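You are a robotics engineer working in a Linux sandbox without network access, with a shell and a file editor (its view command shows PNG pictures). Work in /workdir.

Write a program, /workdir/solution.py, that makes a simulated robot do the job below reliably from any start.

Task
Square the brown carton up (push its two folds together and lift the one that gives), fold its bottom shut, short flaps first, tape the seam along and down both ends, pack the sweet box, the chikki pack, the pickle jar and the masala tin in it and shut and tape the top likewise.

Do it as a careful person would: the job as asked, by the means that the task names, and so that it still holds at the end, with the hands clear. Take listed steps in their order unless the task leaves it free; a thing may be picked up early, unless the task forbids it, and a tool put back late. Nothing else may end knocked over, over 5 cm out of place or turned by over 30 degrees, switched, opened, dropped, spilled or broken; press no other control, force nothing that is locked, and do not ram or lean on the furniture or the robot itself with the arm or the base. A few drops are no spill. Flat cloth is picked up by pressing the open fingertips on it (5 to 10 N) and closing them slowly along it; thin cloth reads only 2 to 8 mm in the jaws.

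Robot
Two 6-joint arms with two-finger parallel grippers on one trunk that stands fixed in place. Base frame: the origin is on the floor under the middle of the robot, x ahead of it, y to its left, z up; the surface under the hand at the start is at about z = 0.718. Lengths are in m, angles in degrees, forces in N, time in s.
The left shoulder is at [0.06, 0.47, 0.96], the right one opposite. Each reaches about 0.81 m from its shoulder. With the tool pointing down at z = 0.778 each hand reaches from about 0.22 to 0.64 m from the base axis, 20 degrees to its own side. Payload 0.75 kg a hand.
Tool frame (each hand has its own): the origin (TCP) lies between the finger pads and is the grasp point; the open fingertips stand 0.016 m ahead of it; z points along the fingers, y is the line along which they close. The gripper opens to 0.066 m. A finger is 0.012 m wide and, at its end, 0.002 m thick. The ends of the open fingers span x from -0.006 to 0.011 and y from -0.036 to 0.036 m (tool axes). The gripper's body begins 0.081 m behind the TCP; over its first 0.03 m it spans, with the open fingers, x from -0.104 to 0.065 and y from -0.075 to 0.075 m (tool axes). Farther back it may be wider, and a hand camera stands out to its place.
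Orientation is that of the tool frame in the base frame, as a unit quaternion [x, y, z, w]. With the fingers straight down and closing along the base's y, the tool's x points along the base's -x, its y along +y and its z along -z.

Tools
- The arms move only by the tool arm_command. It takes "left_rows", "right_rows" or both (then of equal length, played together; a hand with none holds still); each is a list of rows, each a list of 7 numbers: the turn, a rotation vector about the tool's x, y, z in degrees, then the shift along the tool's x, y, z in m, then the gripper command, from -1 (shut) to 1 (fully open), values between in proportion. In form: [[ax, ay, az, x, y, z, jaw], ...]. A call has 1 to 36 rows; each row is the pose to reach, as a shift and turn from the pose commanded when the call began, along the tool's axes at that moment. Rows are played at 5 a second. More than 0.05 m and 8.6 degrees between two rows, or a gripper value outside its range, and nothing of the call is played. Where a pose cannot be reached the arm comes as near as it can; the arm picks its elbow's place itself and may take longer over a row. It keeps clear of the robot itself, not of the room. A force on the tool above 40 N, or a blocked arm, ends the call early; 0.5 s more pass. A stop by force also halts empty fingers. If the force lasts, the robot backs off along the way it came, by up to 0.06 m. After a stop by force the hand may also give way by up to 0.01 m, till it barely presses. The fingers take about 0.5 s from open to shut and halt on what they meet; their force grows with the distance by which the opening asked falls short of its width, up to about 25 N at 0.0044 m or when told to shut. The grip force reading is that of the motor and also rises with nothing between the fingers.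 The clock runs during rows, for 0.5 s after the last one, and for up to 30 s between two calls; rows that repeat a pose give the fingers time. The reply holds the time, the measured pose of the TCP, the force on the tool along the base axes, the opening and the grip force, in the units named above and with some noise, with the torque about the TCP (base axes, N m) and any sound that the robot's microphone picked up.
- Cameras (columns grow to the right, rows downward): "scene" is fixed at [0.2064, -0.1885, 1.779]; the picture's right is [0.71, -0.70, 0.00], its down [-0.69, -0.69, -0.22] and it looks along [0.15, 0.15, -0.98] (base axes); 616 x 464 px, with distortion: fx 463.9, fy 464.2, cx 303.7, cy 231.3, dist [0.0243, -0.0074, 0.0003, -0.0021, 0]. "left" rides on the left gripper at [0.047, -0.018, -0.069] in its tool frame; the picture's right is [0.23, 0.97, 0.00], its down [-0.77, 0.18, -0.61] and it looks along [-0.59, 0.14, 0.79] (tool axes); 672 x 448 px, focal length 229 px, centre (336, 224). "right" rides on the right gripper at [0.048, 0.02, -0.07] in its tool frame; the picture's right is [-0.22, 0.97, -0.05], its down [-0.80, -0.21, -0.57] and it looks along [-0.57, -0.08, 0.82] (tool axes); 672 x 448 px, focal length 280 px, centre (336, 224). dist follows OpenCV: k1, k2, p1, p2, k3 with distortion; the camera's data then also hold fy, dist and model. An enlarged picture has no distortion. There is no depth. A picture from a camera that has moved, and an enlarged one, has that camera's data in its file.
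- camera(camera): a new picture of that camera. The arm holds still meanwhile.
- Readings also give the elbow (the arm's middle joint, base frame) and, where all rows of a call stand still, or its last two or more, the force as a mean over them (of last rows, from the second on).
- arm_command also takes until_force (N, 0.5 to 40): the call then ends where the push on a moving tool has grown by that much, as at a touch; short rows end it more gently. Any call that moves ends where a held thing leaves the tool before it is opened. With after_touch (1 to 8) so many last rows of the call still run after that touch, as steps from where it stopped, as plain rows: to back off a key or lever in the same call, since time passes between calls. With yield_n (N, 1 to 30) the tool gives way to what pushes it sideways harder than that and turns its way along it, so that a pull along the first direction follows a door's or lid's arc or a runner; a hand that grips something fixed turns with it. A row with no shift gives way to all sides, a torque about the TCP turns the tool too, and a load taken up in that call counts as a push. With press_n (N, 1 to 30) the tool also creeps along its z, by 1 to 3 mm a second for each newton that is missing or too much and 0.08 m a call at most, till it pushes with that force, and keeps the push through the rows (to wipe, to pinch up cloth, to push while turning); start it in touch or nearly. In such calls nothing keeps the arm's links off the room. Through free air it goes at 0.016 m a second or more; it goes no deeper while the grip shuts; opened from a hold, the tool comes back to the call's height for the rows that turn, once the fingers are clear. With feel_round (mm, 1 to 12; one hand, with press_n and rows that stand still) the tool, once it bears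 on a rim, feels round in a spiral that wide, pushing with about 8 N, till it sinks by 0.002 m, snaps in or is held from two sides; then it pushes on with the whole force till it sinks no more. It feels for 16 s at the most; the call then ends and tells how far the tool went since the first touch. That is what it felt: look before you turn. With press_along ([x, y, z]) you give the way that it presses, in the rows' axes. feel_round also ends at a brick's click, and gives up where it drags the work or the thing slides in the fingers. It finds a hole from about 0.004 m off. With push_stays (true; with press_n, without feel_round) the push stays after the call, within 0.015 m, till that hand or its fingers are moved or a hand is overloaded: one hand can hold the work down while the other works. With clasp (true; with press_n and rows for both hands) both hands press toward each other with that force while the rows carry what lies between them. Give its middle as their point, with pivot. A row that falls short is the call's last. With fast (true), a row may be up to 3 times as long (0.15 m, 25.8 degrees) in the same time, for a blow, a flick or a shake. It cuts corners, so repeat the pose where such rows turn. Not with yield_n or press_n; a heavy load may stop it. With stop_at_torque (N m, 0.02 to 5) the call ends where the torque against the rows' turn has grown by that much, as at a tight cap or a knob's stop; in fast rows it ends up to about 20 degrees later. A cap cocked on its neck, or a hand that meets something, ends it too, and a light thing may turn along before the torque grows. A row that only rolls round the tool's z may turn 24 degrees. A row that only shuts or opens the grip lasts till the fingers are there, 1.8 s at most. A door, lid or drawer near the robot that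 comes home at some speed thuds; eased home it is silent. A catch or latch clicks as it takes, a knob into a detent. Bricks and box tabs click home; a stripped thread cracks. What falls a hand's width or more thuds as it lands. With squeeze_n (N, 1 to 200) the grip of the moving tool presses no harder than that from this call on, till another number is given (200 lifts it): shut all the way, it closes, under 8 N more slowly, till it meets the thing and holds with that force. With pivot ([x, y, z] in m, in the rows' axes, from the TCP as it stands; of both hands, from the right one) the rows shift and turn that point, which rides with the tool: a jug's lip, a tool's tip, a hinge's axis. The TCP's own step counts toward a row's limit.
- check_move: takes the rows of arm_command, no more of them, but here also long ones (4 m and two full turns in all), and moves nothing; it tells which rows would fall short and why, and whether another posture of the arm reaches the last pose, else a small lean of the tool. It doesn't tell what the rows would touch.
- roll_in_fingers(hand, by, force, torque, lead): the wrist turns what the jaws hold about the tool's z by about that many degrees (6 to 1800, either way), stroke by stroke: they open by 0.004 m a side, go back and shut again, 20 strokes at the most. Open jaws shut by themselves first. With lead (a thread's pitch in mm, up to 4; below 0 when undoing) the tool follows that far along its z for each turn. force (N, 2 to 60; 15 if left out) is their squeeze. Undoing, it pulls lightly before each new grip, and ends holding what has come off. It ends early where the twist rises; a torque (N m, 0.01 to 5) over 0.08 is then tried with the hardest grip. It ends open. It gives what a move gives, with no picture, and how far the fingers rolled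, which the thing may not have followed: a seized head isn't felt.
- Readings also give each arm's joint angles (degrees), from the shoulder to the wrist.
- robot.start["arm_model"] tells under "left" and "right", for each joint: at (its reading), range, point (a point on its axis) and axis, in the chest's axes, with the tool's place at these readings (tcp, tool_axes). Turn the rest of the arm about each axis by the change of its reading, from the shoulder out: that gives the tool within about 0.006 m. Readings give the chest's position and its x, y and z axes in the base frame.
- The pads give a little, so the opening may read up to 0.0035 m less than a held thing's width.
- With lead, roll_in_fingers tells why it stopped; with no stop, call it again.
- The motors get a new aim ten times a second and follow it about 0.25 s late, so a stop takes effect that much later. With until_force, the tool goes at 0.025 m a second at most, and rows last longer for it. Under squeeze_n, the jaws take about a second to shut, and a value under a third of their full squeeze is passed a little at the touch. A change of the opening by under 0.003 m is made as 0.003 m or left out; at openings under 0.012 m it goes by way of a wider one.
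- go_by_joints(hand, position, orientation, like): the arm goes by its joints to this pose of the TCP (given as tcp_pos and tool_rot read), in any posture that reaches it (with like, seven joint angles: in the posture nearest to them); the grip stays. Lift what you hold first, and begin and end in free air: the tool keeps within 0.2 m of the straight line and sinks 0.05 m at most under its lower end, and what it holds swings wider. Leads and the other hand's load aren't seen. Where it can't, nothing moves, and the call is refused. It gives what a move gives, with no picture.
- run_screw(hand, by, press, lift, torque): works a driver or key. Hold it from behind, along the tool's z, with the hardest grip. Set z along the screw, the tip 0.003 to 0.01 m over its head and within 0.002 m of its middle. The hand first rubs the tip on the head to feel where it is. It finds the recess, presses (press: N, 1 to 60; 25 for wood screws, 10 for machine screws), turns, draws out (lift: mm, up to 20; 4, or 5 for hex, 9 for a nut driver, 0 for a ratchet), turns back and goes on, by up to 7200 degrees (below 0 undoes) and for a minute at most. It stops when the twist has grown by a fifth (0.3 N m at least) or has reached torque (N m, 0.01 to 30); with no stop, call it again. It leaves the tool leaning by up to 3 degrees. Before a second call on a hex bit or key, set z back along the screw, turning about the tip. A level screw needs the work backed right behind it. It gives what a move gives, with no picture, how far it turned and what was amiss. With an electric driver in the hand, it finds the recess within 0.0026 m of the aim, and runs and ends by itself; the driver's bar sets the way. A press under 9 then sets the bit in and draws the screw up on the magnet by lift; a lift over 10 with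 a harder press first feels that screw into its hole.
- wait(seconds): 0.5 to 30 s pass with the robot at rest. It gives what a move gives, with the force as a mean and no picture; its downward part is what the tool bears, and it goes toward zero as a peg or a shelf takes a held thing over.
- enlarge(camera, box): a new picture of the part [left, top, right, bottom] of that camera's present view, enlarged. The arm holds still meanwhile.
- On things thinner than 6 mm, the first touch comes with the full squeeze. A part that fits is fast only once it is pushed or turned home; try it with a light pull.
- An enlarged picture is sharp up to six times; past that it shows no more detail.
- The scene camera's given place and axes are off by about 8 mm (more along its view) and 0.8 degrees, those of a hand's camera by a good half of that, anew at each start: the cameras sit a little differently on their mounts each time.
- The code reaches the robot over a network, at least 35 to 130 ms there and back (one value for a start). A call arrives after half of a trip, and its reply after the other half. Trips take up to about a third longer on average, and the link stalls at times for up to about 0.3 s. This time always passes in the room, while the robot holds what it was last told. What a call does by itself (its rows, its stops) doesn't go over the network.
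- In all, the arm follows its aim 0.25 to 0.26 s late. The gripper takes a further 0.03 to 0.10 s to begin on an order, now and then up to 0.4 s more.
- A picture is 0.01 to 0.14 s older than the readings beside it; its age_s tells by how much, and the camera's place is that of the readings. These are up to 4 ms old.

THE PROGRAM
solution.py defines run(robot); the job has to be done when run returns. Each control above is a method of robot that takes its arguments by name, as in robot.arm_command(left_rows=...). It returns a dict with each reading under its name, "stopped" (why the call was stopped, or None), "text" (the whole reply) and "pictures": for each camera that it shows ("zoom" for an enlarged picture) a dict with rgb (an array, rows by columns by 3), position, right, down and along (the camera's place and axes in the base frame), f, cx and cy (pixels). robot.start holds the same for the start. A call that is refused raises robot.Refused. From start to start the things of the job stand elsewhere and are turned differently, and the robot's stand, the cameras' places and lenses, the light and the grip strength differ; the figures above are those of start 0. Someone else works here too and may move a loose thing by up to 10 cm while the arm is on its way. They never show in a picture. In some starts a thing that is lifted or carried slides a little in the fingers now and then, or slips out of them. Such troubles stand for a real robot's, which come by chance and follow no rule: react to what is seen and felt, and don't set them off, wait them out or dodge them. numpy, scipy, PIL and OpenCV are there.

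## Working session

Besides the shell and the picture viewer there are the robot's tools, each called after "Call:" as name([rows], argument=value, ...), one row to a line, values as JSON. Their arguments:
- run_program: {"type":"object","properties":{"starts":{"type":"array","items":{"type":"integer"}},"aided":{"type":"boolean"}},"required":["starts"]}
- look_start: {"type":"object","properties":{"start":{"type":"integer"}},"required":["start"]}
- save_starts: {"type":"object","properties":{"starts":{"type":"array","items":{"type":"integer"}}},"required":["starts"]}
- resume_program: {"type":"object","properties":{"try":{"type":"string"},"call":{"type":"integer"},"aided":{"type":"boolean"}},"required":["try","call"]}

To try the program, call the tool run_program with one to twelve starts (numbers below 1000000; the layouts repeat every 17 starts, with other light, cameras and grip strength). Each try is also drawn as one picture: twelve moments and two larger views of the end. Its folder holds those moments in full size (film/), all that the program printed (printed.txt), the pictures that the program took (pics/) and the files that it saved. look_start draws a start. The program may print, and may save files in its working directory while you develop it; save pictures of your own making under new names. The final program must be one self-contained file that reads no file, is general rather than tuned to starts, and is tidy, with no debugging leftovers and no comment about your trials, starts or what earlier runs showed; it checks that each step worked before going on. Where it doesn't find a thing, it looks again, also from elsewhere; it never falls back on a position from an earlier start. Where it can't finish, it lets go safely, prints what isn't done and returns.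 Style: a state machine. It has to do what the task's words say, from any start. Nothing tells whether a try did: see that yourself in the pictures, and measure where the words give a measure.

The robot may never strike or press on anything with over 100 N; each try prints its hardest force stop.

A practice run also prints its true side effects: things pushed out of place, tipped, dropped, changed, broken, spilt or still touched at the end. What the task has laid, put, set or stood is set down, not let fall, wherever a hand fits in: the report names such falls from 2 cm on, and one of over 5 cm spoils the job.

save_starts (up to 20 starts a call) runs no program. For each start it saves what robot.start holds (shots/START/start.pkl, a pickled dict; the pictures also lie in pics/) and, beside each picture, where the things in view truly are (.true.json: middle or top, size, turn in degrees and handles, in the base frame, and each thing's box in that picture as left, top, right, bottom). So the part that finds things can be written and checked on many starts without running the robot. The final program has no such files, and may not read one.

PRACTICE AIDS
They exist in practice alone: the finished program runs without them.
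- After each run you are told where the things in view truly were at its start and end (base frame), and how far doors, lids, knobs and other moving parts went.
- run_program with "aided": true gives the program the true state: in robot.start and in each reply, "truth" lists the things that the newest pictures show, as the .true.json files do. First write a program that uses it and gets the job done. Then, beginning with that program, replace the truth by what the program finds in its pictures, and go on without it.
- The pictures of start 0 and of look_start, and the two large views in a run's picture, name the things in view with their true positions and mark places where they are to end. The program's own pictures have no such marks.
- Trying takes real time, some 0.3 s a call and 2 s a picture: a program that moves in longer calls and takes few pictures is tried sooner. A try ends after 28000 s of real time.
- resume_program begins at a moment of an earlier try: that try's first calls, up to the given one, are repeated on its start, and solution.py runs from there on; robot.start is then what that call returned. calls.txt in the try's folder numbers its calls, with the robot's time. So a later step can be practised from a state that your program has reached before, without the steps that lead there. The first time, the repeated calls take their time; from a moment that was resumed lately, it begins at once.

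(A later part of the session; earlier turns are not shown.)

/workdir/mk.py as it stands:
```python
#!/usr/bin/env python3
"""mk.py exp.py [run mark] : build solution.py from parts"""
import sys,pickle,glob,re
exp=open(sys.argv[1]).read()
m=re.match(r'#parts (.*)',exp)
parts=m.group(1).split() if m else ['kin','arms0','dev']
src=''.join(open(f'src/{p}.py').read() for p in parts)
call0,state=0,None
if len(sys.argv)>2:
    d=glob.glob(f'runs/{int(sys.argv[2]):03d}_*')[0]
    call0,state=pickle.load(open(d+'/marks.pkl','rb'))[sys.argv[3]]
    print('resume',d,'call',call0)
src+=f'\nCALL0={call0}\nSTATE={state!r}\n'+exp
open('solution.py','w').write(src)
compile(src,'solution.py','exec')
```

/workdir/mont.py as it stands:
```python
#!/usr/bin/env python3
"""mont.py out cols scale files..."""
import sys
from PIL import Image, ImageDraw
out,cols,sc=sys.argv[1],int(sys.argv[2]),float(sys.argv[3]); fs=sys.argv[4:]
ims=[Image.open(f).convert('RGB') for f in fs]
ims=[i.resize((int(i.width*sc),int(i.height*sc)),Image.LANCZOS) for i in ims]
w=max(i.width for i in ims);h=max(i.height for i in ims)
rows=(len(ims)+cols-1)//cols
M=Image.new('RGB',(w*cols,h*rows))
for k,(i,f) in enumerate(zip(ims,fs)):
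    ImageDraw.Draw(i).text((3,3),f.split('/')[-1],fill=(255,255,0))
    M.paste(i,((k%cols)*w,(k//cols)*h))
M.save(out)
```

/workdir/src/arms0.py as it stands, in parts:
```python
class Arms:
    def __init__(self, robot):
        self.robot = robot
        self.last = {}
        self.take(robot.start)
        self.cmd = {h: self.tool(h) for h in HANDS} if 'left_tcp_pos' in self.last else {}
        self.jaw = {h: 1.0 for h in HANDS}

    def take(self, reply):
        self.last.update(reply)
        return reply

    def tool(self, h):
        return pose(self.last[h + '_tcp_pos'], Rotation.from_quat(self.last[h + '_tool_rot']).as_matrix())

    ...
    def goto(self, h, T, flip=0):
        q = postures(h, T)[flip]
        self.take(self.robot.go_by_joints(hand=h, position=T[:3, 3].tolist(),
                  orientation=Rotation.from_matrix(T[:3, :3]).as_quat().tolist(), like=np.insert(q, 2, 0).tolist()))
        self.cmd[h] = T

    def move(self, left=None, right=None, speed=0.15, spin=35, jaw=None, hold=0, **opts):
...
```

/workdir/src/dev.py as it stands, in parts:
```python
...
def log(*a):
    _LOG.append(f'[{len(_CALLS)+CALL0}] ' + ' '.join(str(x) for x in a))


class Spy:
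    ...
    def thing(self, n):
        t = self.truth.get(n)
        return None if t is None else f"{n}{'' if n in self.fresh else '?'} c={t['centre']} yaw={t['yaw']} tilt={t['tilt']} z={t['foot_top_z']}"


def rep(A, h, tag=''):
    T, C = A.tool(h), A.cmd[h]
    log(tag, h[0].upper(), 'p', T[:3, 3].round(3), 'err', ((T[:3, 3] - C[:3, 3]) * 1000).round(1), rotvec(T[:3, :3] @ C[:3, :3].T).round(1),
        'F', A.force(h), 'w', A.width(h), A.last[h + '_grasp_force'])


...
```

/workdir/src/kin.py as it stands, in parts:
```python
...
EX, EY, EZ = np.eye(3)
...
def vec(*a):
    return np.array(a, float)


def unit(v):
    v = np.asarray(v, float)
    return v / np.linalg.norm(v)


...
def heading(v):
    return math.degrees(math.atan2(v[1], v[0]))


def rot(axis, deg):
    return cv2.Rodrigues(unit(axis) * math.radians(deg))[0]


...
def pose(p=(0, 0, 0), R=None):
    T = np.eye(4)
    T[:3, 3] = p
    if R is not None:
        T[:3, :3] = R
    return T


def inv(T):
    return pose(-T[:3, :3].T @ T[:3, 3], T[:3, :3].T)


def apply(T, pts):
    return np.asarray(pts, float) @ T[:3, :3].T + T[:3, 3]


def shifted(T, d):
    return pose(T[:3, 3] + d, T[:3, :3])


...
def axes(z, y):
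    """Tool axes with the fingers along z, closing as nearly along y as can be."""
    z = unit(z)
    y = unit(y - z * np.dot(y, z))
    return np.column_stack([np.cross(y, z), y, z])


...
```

View /workdir/tmp/a.png

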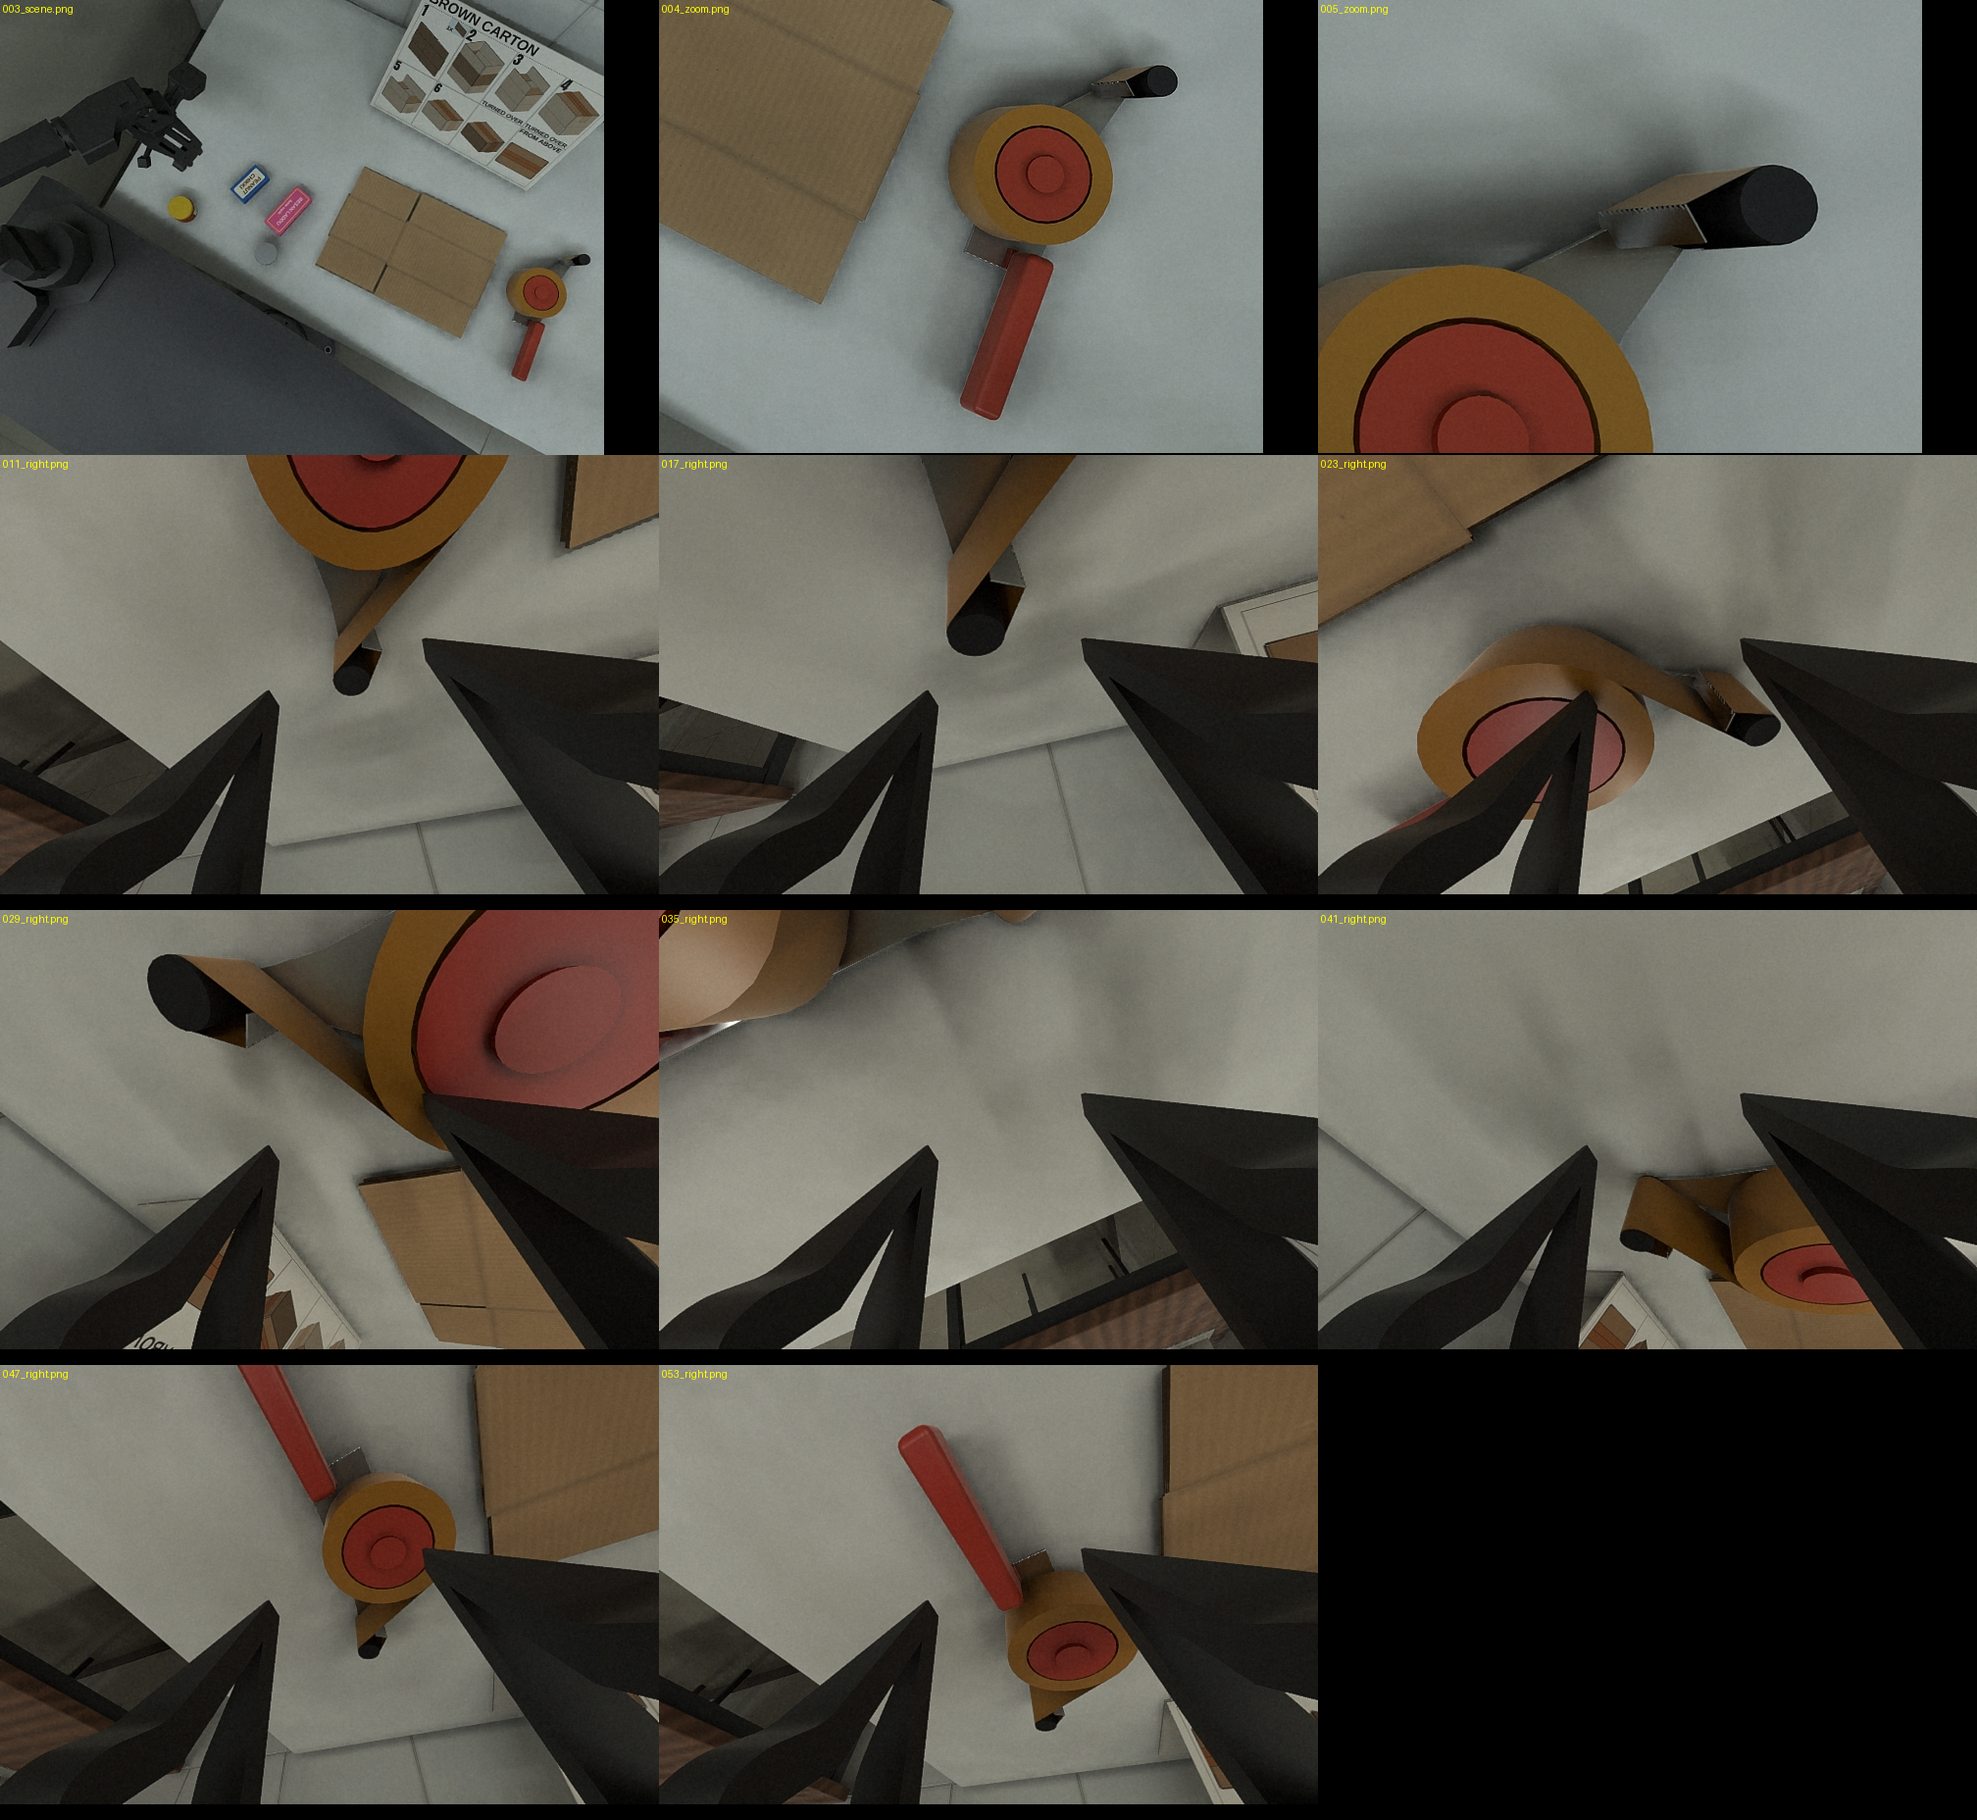

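```bash
cd /workdir; cat > dv.py <<'E'
import sys,json,glob,pickle,os
sys.path.insert(0,'/workdir/src')
from kin import *
from PIL import Image
np.set_printoptions(precision=4,suppress=True,linewidth=200)
def rundir(n=None):
    return sorted(glob.glob('/workdir/runs/*'),key=lambda s:int(os.path.basename(s).split('_')[0]))[-1] if n is None else glob.glob(f'/workdir/runs/{n:03d}_*')[0]
def loadpic(f):
    f=f.rsplit('.',1)[0]
    p={k:(np.array(v) if isinstance(v,list) else v) for k,v in json.load(open(f+'.json')).items()}
    p['rgb']=np.array(Image.open(f+'.png').convert('RGB')); return p
def campose(p):
    R=np.column_stack([p['right'],p['down'],p['along']]);U,_,V=np.linalg.svd(R)
    return pose(p['position'],U@V)
def proj(p,X,C=None):
    c=apply(inv(campose(p) if C is None else C),X); x=c[...,0]/c[...,2]; y=c[...,1]/c[...,2]
    if 'dist' in p:
        k1,k2,p1,p2,k3=p['dist']; r=x*x+y*y; g=1+k1*r+k2*r*r+k3*r**3
        x,y=x*g+2*p1*x*y+p2*(r+2*x*x),y*g+p1*(r+2*y*y)+2*p2*x*y
    return np.stack([p['cx']+p['f']*x,p['cy']+p.get('fy',p['f'])*y],-1)
def back(p,uv,z):
    C=campose(p); d=C[:3,:3]@vec((uv[0]-p['cx'])/p['f'],(uv[1]-p['cy'])/p['f'],1)
    return C[:3,3]+d*(z-C[2,3])/d[2]
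def ortho(p,o,ex,ey,xr,yr,res=0.0005,grid=0.01,gamma=1.0):
    xs=np.arange(xr[0],xr[1],res); ys=np.arange(yr[1],yr[0],-res)
    X=o+xs[None,:,None]*ex+ys[:,None,None]*ey
    uv=proj(p,X).astype(np.float32)
    im=cv2.remap(p['rgb'],uv[...,0],uv[...,1],cv2.INTER_CUBIC)
    im=(255*(im/255.)**gamma).astype(np.uint8)
    if grid:
        ov=im.copy()
        for k in range(int(np.ceil(xr[0]/grid)),int(xr[1]/grid)+1):
            c=int(round((k*grid-xr[0])/res)); cv2.line(ov,(c,0),(c,im.shape[0]),(255,255,0) if k%5==0 else (0,255,255),1)
        for k in range(int(np.ceil(yr[0]/grid)),int(yr[1]/grid)+1):
            c=int(round((yr[1]-k*grid)/res)); cv2.line(ov,(0,c),(im.shape[1],c),(255,255,0) if k%5==0 else (0,255,255),1)
        im=cv2.addWeighted(im,0.75,ov,0.25,0)
        for k in range(int(np.ceil(xr[0]/grid)),int(xr[1]/grid)+1):
            if k%5==0: cv2.putText(im,f'{k*grid*1000:.0f}',(int((k*grid-xr[0])/res)+2,12),0,0.4,(255,255,0))
        for k in range(int(np.ceil(yr[0]/grid)),int(yr[1]/grid)+1):
            if k%5==0: cv2.putText(im,f'{k*grid*1000:.0f}',(2,int((yr[1]-k*grid)/res)-2),0,0.4,(255,255,0))
    return im
def save(ims,f='/workdir/tmp/a.png',cols=None):
    if isinstance(ims,np.ndarray): ims=[ims]
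    cols=cols or len(ims); w=max(i.shape[1] for i in ims); h=max(i.shape[0] for i in ims)
    M=np.zeros((h*((len(ims)+cols-1)//cols),w*cols,3),np.uint8)
    for k,i in enumerate(ims): M[k//cols*h:k//cols*h+i.shape[0],k%cols*w:k%cols*w+i.shape[1]]=i if i.ndim==3 else i[...,None]
    Image.fromarray(M).save(f)
def pics(n=None,kind=''):
    return sorted(glob.glob(rundir(n)+f'/pics/*{kind}.png'),key=lambda s:int(os.path.basename(s).split('_')[0]))
def calls(n=None): return pickle.load(open(rundir(n)+'/calls.pkl','rb'))
def toolof(r,h): return pose(r[h+'_tcp_pos'],Rotation.from_quat(r[h+'_tool_rot']).as_matrix())
E
cat > tmp/t.py <<'E'
from dv import *
p=loadpic(rundir(4)+'/pics/004_zoom.png')
c=back(p,(1062*2016/2007-672,177),0.767); 
a=back(p,(1052*2016/2007-672,263),0.755); b=back(p,(998*2016/2007-672,424),0.755)
ex=unit(a-b); print(c,a,b,heading(ex))
ey=np.cross(EZ,ex)
save([ortho(p,c,ex,ey,(-0.22,0.15),(-0.1,0.08),0.0003),ortho(p,c-EZ*0.012,ex,ey,(-0.22,0.15),(-0.05,0.05),0.0003)],cols=1,f='tmp/b.png')
E
PYTHONPATH=. python3 tmp/t.py
cat > exp/e2.py <<'E'
def box_at(robot,X,half):
    p=robot.start['pictures']['scene']; d=np.asarray(X)-p['position']; z=d@p['along']
    u=p['cx']+p['f']*(d@p['right'])/z; v=p['cy']+p['f']*(d@p['down'])/z; h=half*p['f']/z; w=h*616/464
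    u=min(max(u,w),616-w); v=min(max(v,h),464-h)
    return [int(u-w),int(v-h),int(u+w),int(v+h)]
def main(robot):
    A=Arms(robot)
    down=axes(-EZ,EY)
    A.goto('right',pose((0.45,-0.45,0.9),down))
    c=robot.start['pictures']['scene']['position']
    for y in (EX,EZ):
        T=pose((c[0],c[1]-0.03,1.0),axes(vec(0.3,-1,0),y))
        A.goto('left',T)
        for j in (1,-1):
            A.move(jaw={'left':j},hold=5); rep(A,'left')
            robot.enlarge(camera='scene',box=box_at(robot,apply(T,(0,0,-0.09)),0.125))
    robot.camera(camera='left')
    A.goto('left',pose((0.35,0.35,1.0),down))
    g=robot.truth['red tape gun']; hd=np.array(g['handles'][0]); ex=rot(EZ,g['yaw']+6)@EX
    T=pose(hd+ex*0.04-EZ*0.003,axes(-EZ,np.cross(EZ,ex)))
    A.move(right=[shifted(T,EZ*0.08),T],speed=0.08,hold=3); rep(A,'right')
    robot.camera(camera='right')
    A.move(jaw={'right':-1},hold=5); rep(A,'right'); log(robot.thing('red tape gun'))
    A.move(right=shifted(T,EZ*0.1),speed=0.05,hold=3); rep(A,'right'); log(robot.thing('red tape gun'))
    robot.camera(camera='right')
    A.take(robot.wait(seconds=5)); rep(A,'right'); log(robot.thing('red tape gun'), A.last['right_ft_torque'])
    robot.camera(camera='right')
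    robot.camera(camera='scene')
E
./mk.py exp/e2.py
```

```text
Traceback (most recent call last):
  File "/workdir/tmp/t.py", line 1, in <module>
    from dv import *
  File "/workdir/dv.py", line 3, in <module>
    from kin import *
  File "/workdir/src/kin.py", line 3, in <module>
    import cv2
ModuleNotFoundError: No module named 'cv2'
```

View /workdir/tmp/b.png

```text
The path /workdir/tmp/b.png does not exist. Please provide a valid path.
```

Call:
run_program(starts=[2], aided=true)

```text
start 2: the program ran to its end; ended at 37 s after 21 calls; force stops 0; side effects: tape gun is still touched; picture: runs/005_start2/film.png
truly, at the start (base frame, m): brown carton middle [0.467, -0.07, 0.713], turned -84.0 degrees; sweet box middle [0.398, 0.142, 0.728], turned 170.0 degrees; brown carton inside top [0.418, -0.075, 0.79], turned -84.0 degrees; chikki pack middle [0.403, 0.253, 0.725], turned 167.0 degrees; pickle jar middle [0.271, 0.347, 0.74], turned 69.0 degrees; masala tin middle [0.287, 0.13, 0.734], turned -77.0 degrees; brown carton front bottom flap middle [0.374, -0.079, 0.713], turned to 0.0 degrees (shut 90.0, open 0.0); brown carton left bottom flap middle [0.374, -0.044, 0.719], turned to 0.0 degrees (shut 90.0, open 0.0); brown carton back bottom flap middle [0.388, -0.229, 0.722], turned to 0.0 degrees (shut 90.0, open 0.0); brown carton left wall middle [0.464, -0.035, 0.719], turned to 2.0 degrees (shut 90.0, open 0.0); brown carton back wall middle [0.482, -0.22, 0.722], turned to 178.0 degrees (shut 90.0, open 0.0); brown carton left top flap middle [0.553, -0.027, 0.719], turned to 0.0 degrees (shut 90.0, open 0.0); brown carton front top flap middle [0.561, -0.061, 0.713], turned to 0.0 degrees (shut 90.0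, open 0.0); brown carton back top flap middle [0.575, -0.21, 0.722], turned to 0.0 degrees (shut 90.0, open 0.0); red tape gun middle [0.501, -0.437, 0.74], turned 9.0 degrees
truly, at the end (base frame, m): brown carton middle [0.467, -0.07, 0.713], turned -84.0 degrees; sweet box middle [0.398, 0.142, 0.728], turned 170.0 degrees; brown carton inside top [0.418, -0.075, 0.79], turned -84.0 degrees; chikki pack middle [0.403, 0.253, 0.725], turned 167.0 degrees; pickle jar middle [0.271, 0.347, 0.74], turned 69.0 degrees; masala tin middle [0.287, 0.13, 0.734], turned -77.0 degrees; red tape gun middle [0.485, -0.425, 0.795], turned 17.0 degrees; brown carton right bottom flap middle [0.395, -0.263, 0.716], turned to -0.0 degrees (shut 90.0, open 0.0); brown carton right wall middle [0.485, -0.255, 0.716], turned to 2.0 degrees (shut 90.0, open 0.0); brown carton back bottom flap middle [0.388, -0.229, 0.722], turned to 0.0 degrees (shut 90.0, open 0.0); brown carton back wall middle [0.482, -0.22, 0.722], turned to 178.0 degrees (shut 90.0, open 0.0); brown carton back top flap middle [0.575, -0.21, 0.722], turned to 0.0 degrees (shut 90.0, open 0.0); brown carton front bottom flap middle [0.374, -0.079, 0.713], turned to 0.0 degrees (shut 90.0, open 0.0); brown carton front top flap middle [0.561, -0.061, 0.713], turned to 0.0 degrees (shut 90.0, open 0.0); brown carton left bottom flap middle [0.374, -0.044, 0.719], turned to 0.0 degrees (shut 90.0, open 0.0); brown carton left wall middle [0.464, -0.035, 0.719], turned to 2.0 degrees (shut 90.0, open 0.0)
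truly, parts that move: brown carton front bottom flap turns from 90 (shut) to 0 (open) degrees: 0 at the start, 0 to 0 on the way, 0 at the end; brown carton left bottom flap turns from 90 (shut) to 0 (open) degrees: 0 at the start, 0 to 0 on the way, 0 at the end; brown carton back bottom flap turns from 90 (shut) to 0 (open) degrees: 0 at the start, 0 to 0 on the way, 0 at the end; brown carton left wall turns from 90 (shut) to 0 (open) degrees: 2 at the start, 2 to 2 on the way, 2 at the end; brown carton back wall turns from 90 (shut) to 0 (open) degrees: 178 at the start, 178 to 178 on the way, 178 at the end; brown carton left top flap turns from 90 (shut) to 0 (open) degrees: 0 at the start, 0 to 0 on the way, 0 at the end; brown carton front top flap turns from 90 (shut) to 0 (open) degrees: 0 at the start, 0 to 0 on the way, 0 at the end; brown carton back top flap turns from 90 (shut) to 0 (open) degrees: 0 at the start, 0 to 0 on the way, 0 at the end
```

```bash
cd /workdir; d=$(ls -d runs/* | tail -1); cat $d/log.txt; cat > tmp/t.py <<'E'
from dv import *
C=calls(); Z=pics(kind='zoom'); k=0; ims=[]
for i,(n,kw,r) in enumerate(C):
    if n=='enlarge':
        T=toolof(C[i-1][2],'left'); p=loadpic(Z[k])
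        ims.append(ortho(p,T[:3,3],T[:3,2],T[:3,1] if k<2 else T[:3,0],(-0.24,0.04),(-0.12,0.1),0.00035,gamma=0.55)); k+=1
save(ims,cols=2)
E
PYTHONPATH=. python3 tmp/t.py; ./mont.py tmp/b.png 3 0.7 $(ls $d/pics/*.png | tail -n 5)
```

```text
[3]  L p [ 0.272 -0.01   0.999] err [ 1.2  0.1 -0.8] [-0.   0.1  0.1] F [ 1.6 -1.9  4.9] w 0.0659 0.0
[5]  L p [ 0.272 -0.01   0.997] err [ 1.1  0.3 -3.4] [0.2 0.3 0.2] F [ 0.8 -0.1  5.3] w 0.0 18.2
[8]  L p [ 0.272 -0.011  0.996] err [ 0.2 -0.  -4.4] [0.6 0.1 0.1] F [ 0.7 -1.5  2.4] w 0.0659 0.0
[10]  L p [ 0.272 -0.011  0.995] err [ 0.2 -0.  -4.8] [ 0.7  0.2 -0. ] F [-0.4 -0.7  3.1] w 0.0 20.2
[14]  R p [ 0.447 -0.456  0.736] err [-2.9  1.5 -1.3] [-0.1  0.6 -0.1] F [-2.3 -0.2  5.5] w 0.0659 0.0
[16]  R p [ 0.448 -0.457  0.736] err [-1.9  0.8 -1.3] [ 0.1  0.5 -0.5] F [-0.6 -0.9  4.8] w 0.023 25.0
[16] red tape gun c=[0.498, -0.428, 0.74] yaw=12.0 tilt=0 z=[0.711, 0.769]
[17]  R p [ 0.438 -0.458  0.816] err [-11.9  -0.5 -21. ] [ 0.   3.5 -0.1] F [ -1.2   0.  -12.4] w 0.0217 24.7
[17] red tape gun c=[0.485, -0.425, 0.795] yaw=17.0 tilt=24 z=[0.706, 0.884]
[19]  R p [ 0.438 -0.458  0.816] err [-11.8  -0.5 -20.9] [-0.1  3.3 -0.1] F [ -0.7   0.8 -12.4] w 0.0217 24.2
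[19] red tape gun c=[0.485, -0.425, 0.795] yaw=17.0 tilt=24 z=[0.706, 0.884] [-0.11, -0.28, -0.02]Traceback (most recent call last):
  File "/workdir/tmp/t.py", line 1, in <module>
    from dv import *
  File "/workdir/dv.py", line 3, in <module>
    from kin import *
  File "/workdir/src/kin.py", line 3, in <module>
    import cv2
ModuleNotFoundError: No module named 'cv2'
```

View /workdir/tmp/a.png

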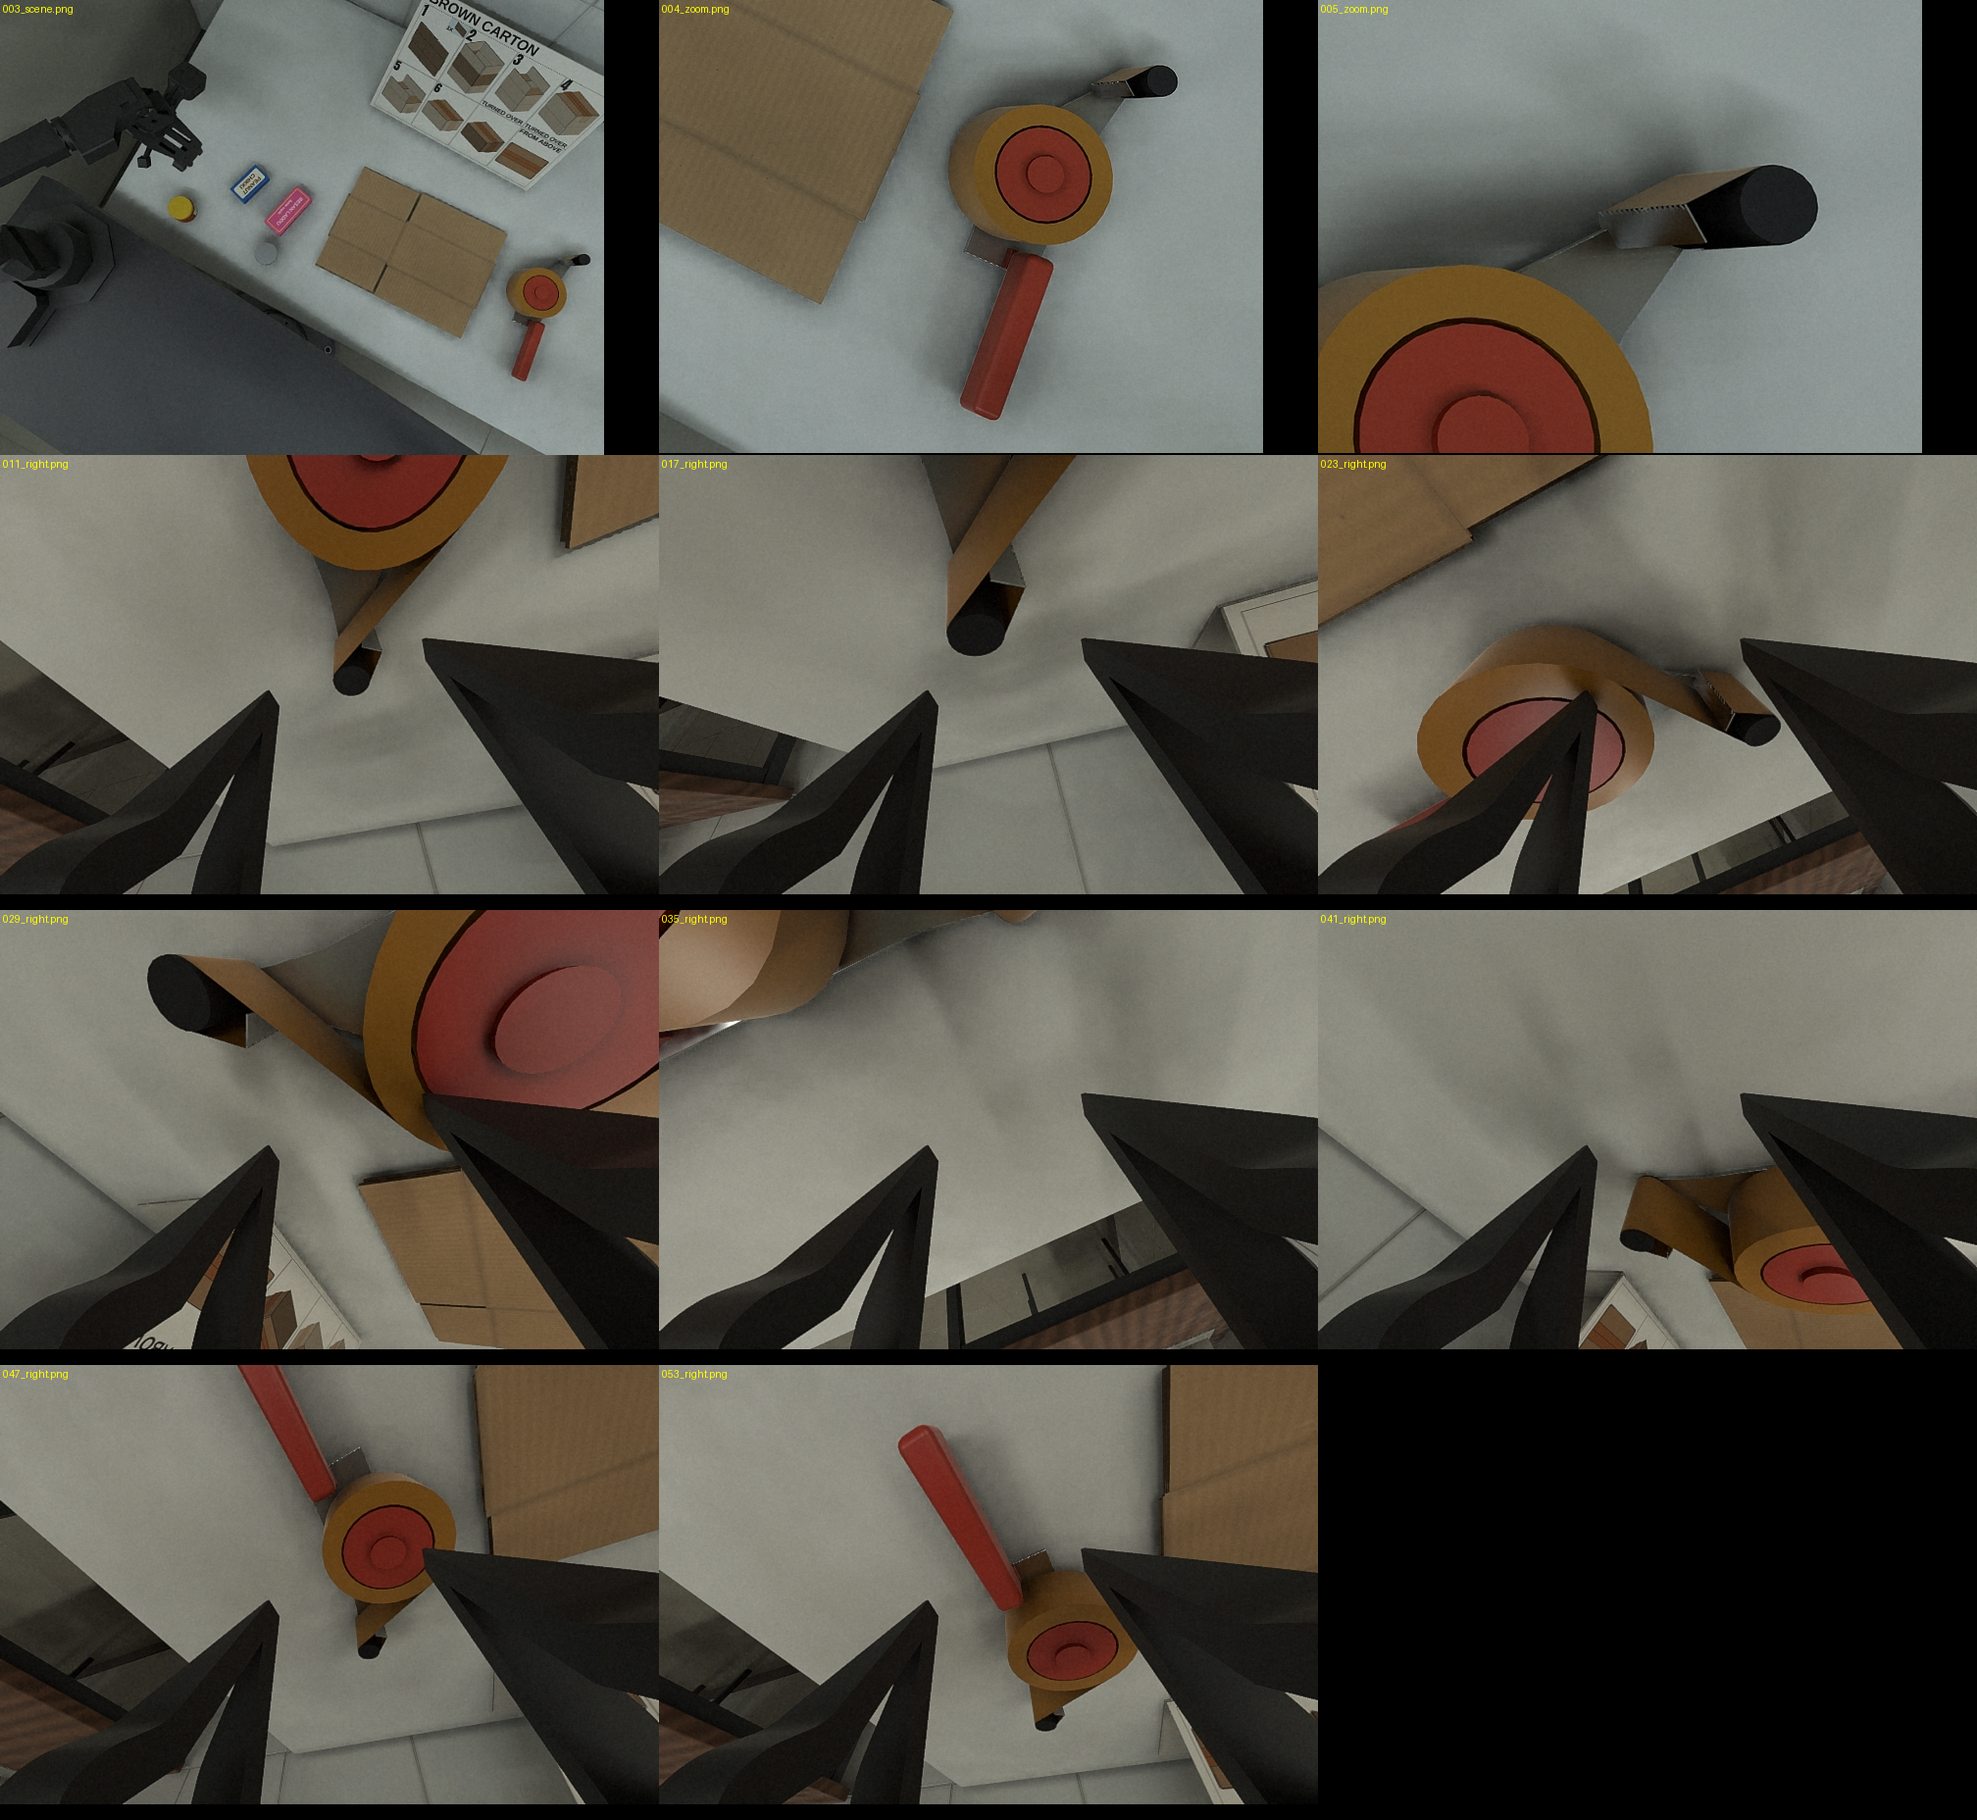

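View /workdir/tmp/b.png

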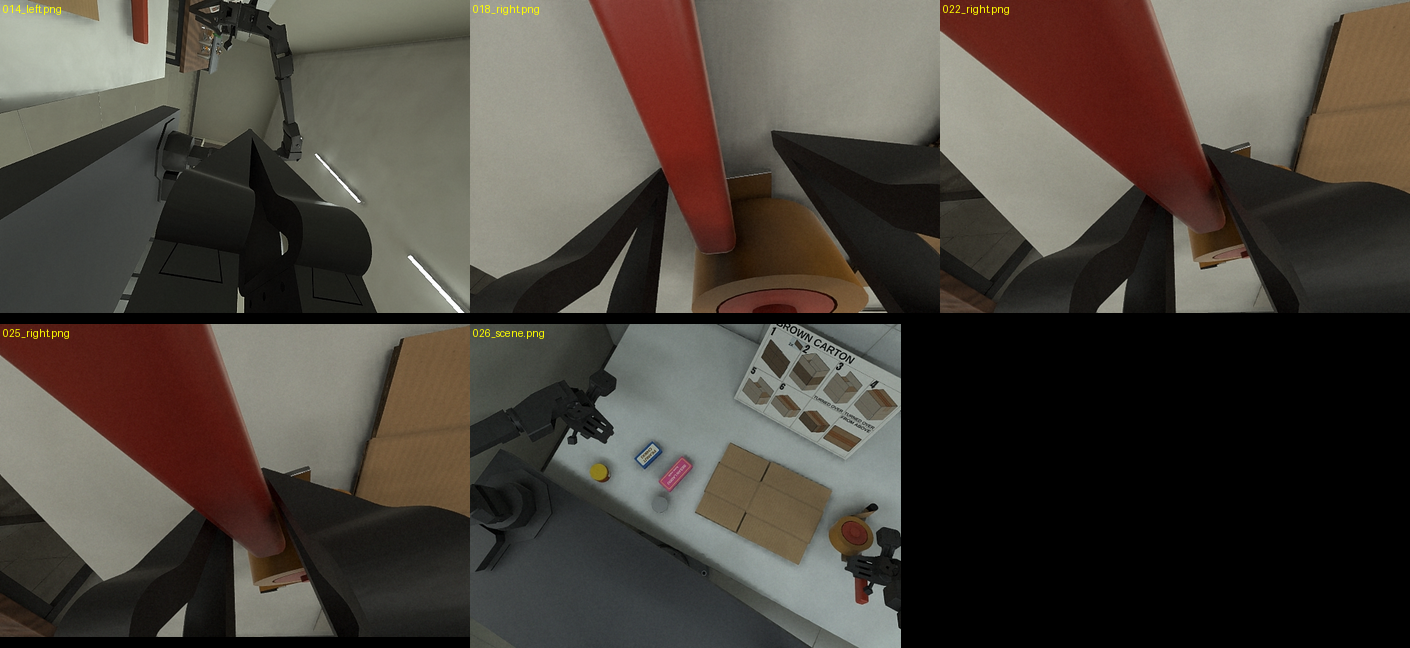

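```bash
cd /workdir; ln -sf ../dv.py tmp/dv.py; python3 tmp/t.py; cat > tmp/t2.py <<'E'
from dv import *
p=loadpic(rundir(4)+'/pics/004_zoom.png')
c=back(p,(1062*2016/2007-672,177),0.767); 
a=back(p,(1052*2016/2007-672,263),0.755); b=back(p,(998*2016/2007-672,424),0.755)
ex=unit(a-b); print(c,a,b,heading(ex))
ey=np.cross(EZ,ex)
save([ortho(p,c,ex,ey,(-0.22,0.15),(-0.08,0.08),0.0003),ortho(p,c-EZ*0.012,ex,ey,(-0.22,0.15),(-0.05,0.05),0.0003)],cols=1,f='tmp/b.png')
E
python3 tmp/t2.py
```

```text
[ 0.5252 -0.4271  0.767 ] [ 0.4666 -0.4566  0.755 ] [ 0.3399 -0.4785  0.755 ] 9.823603341690342
```

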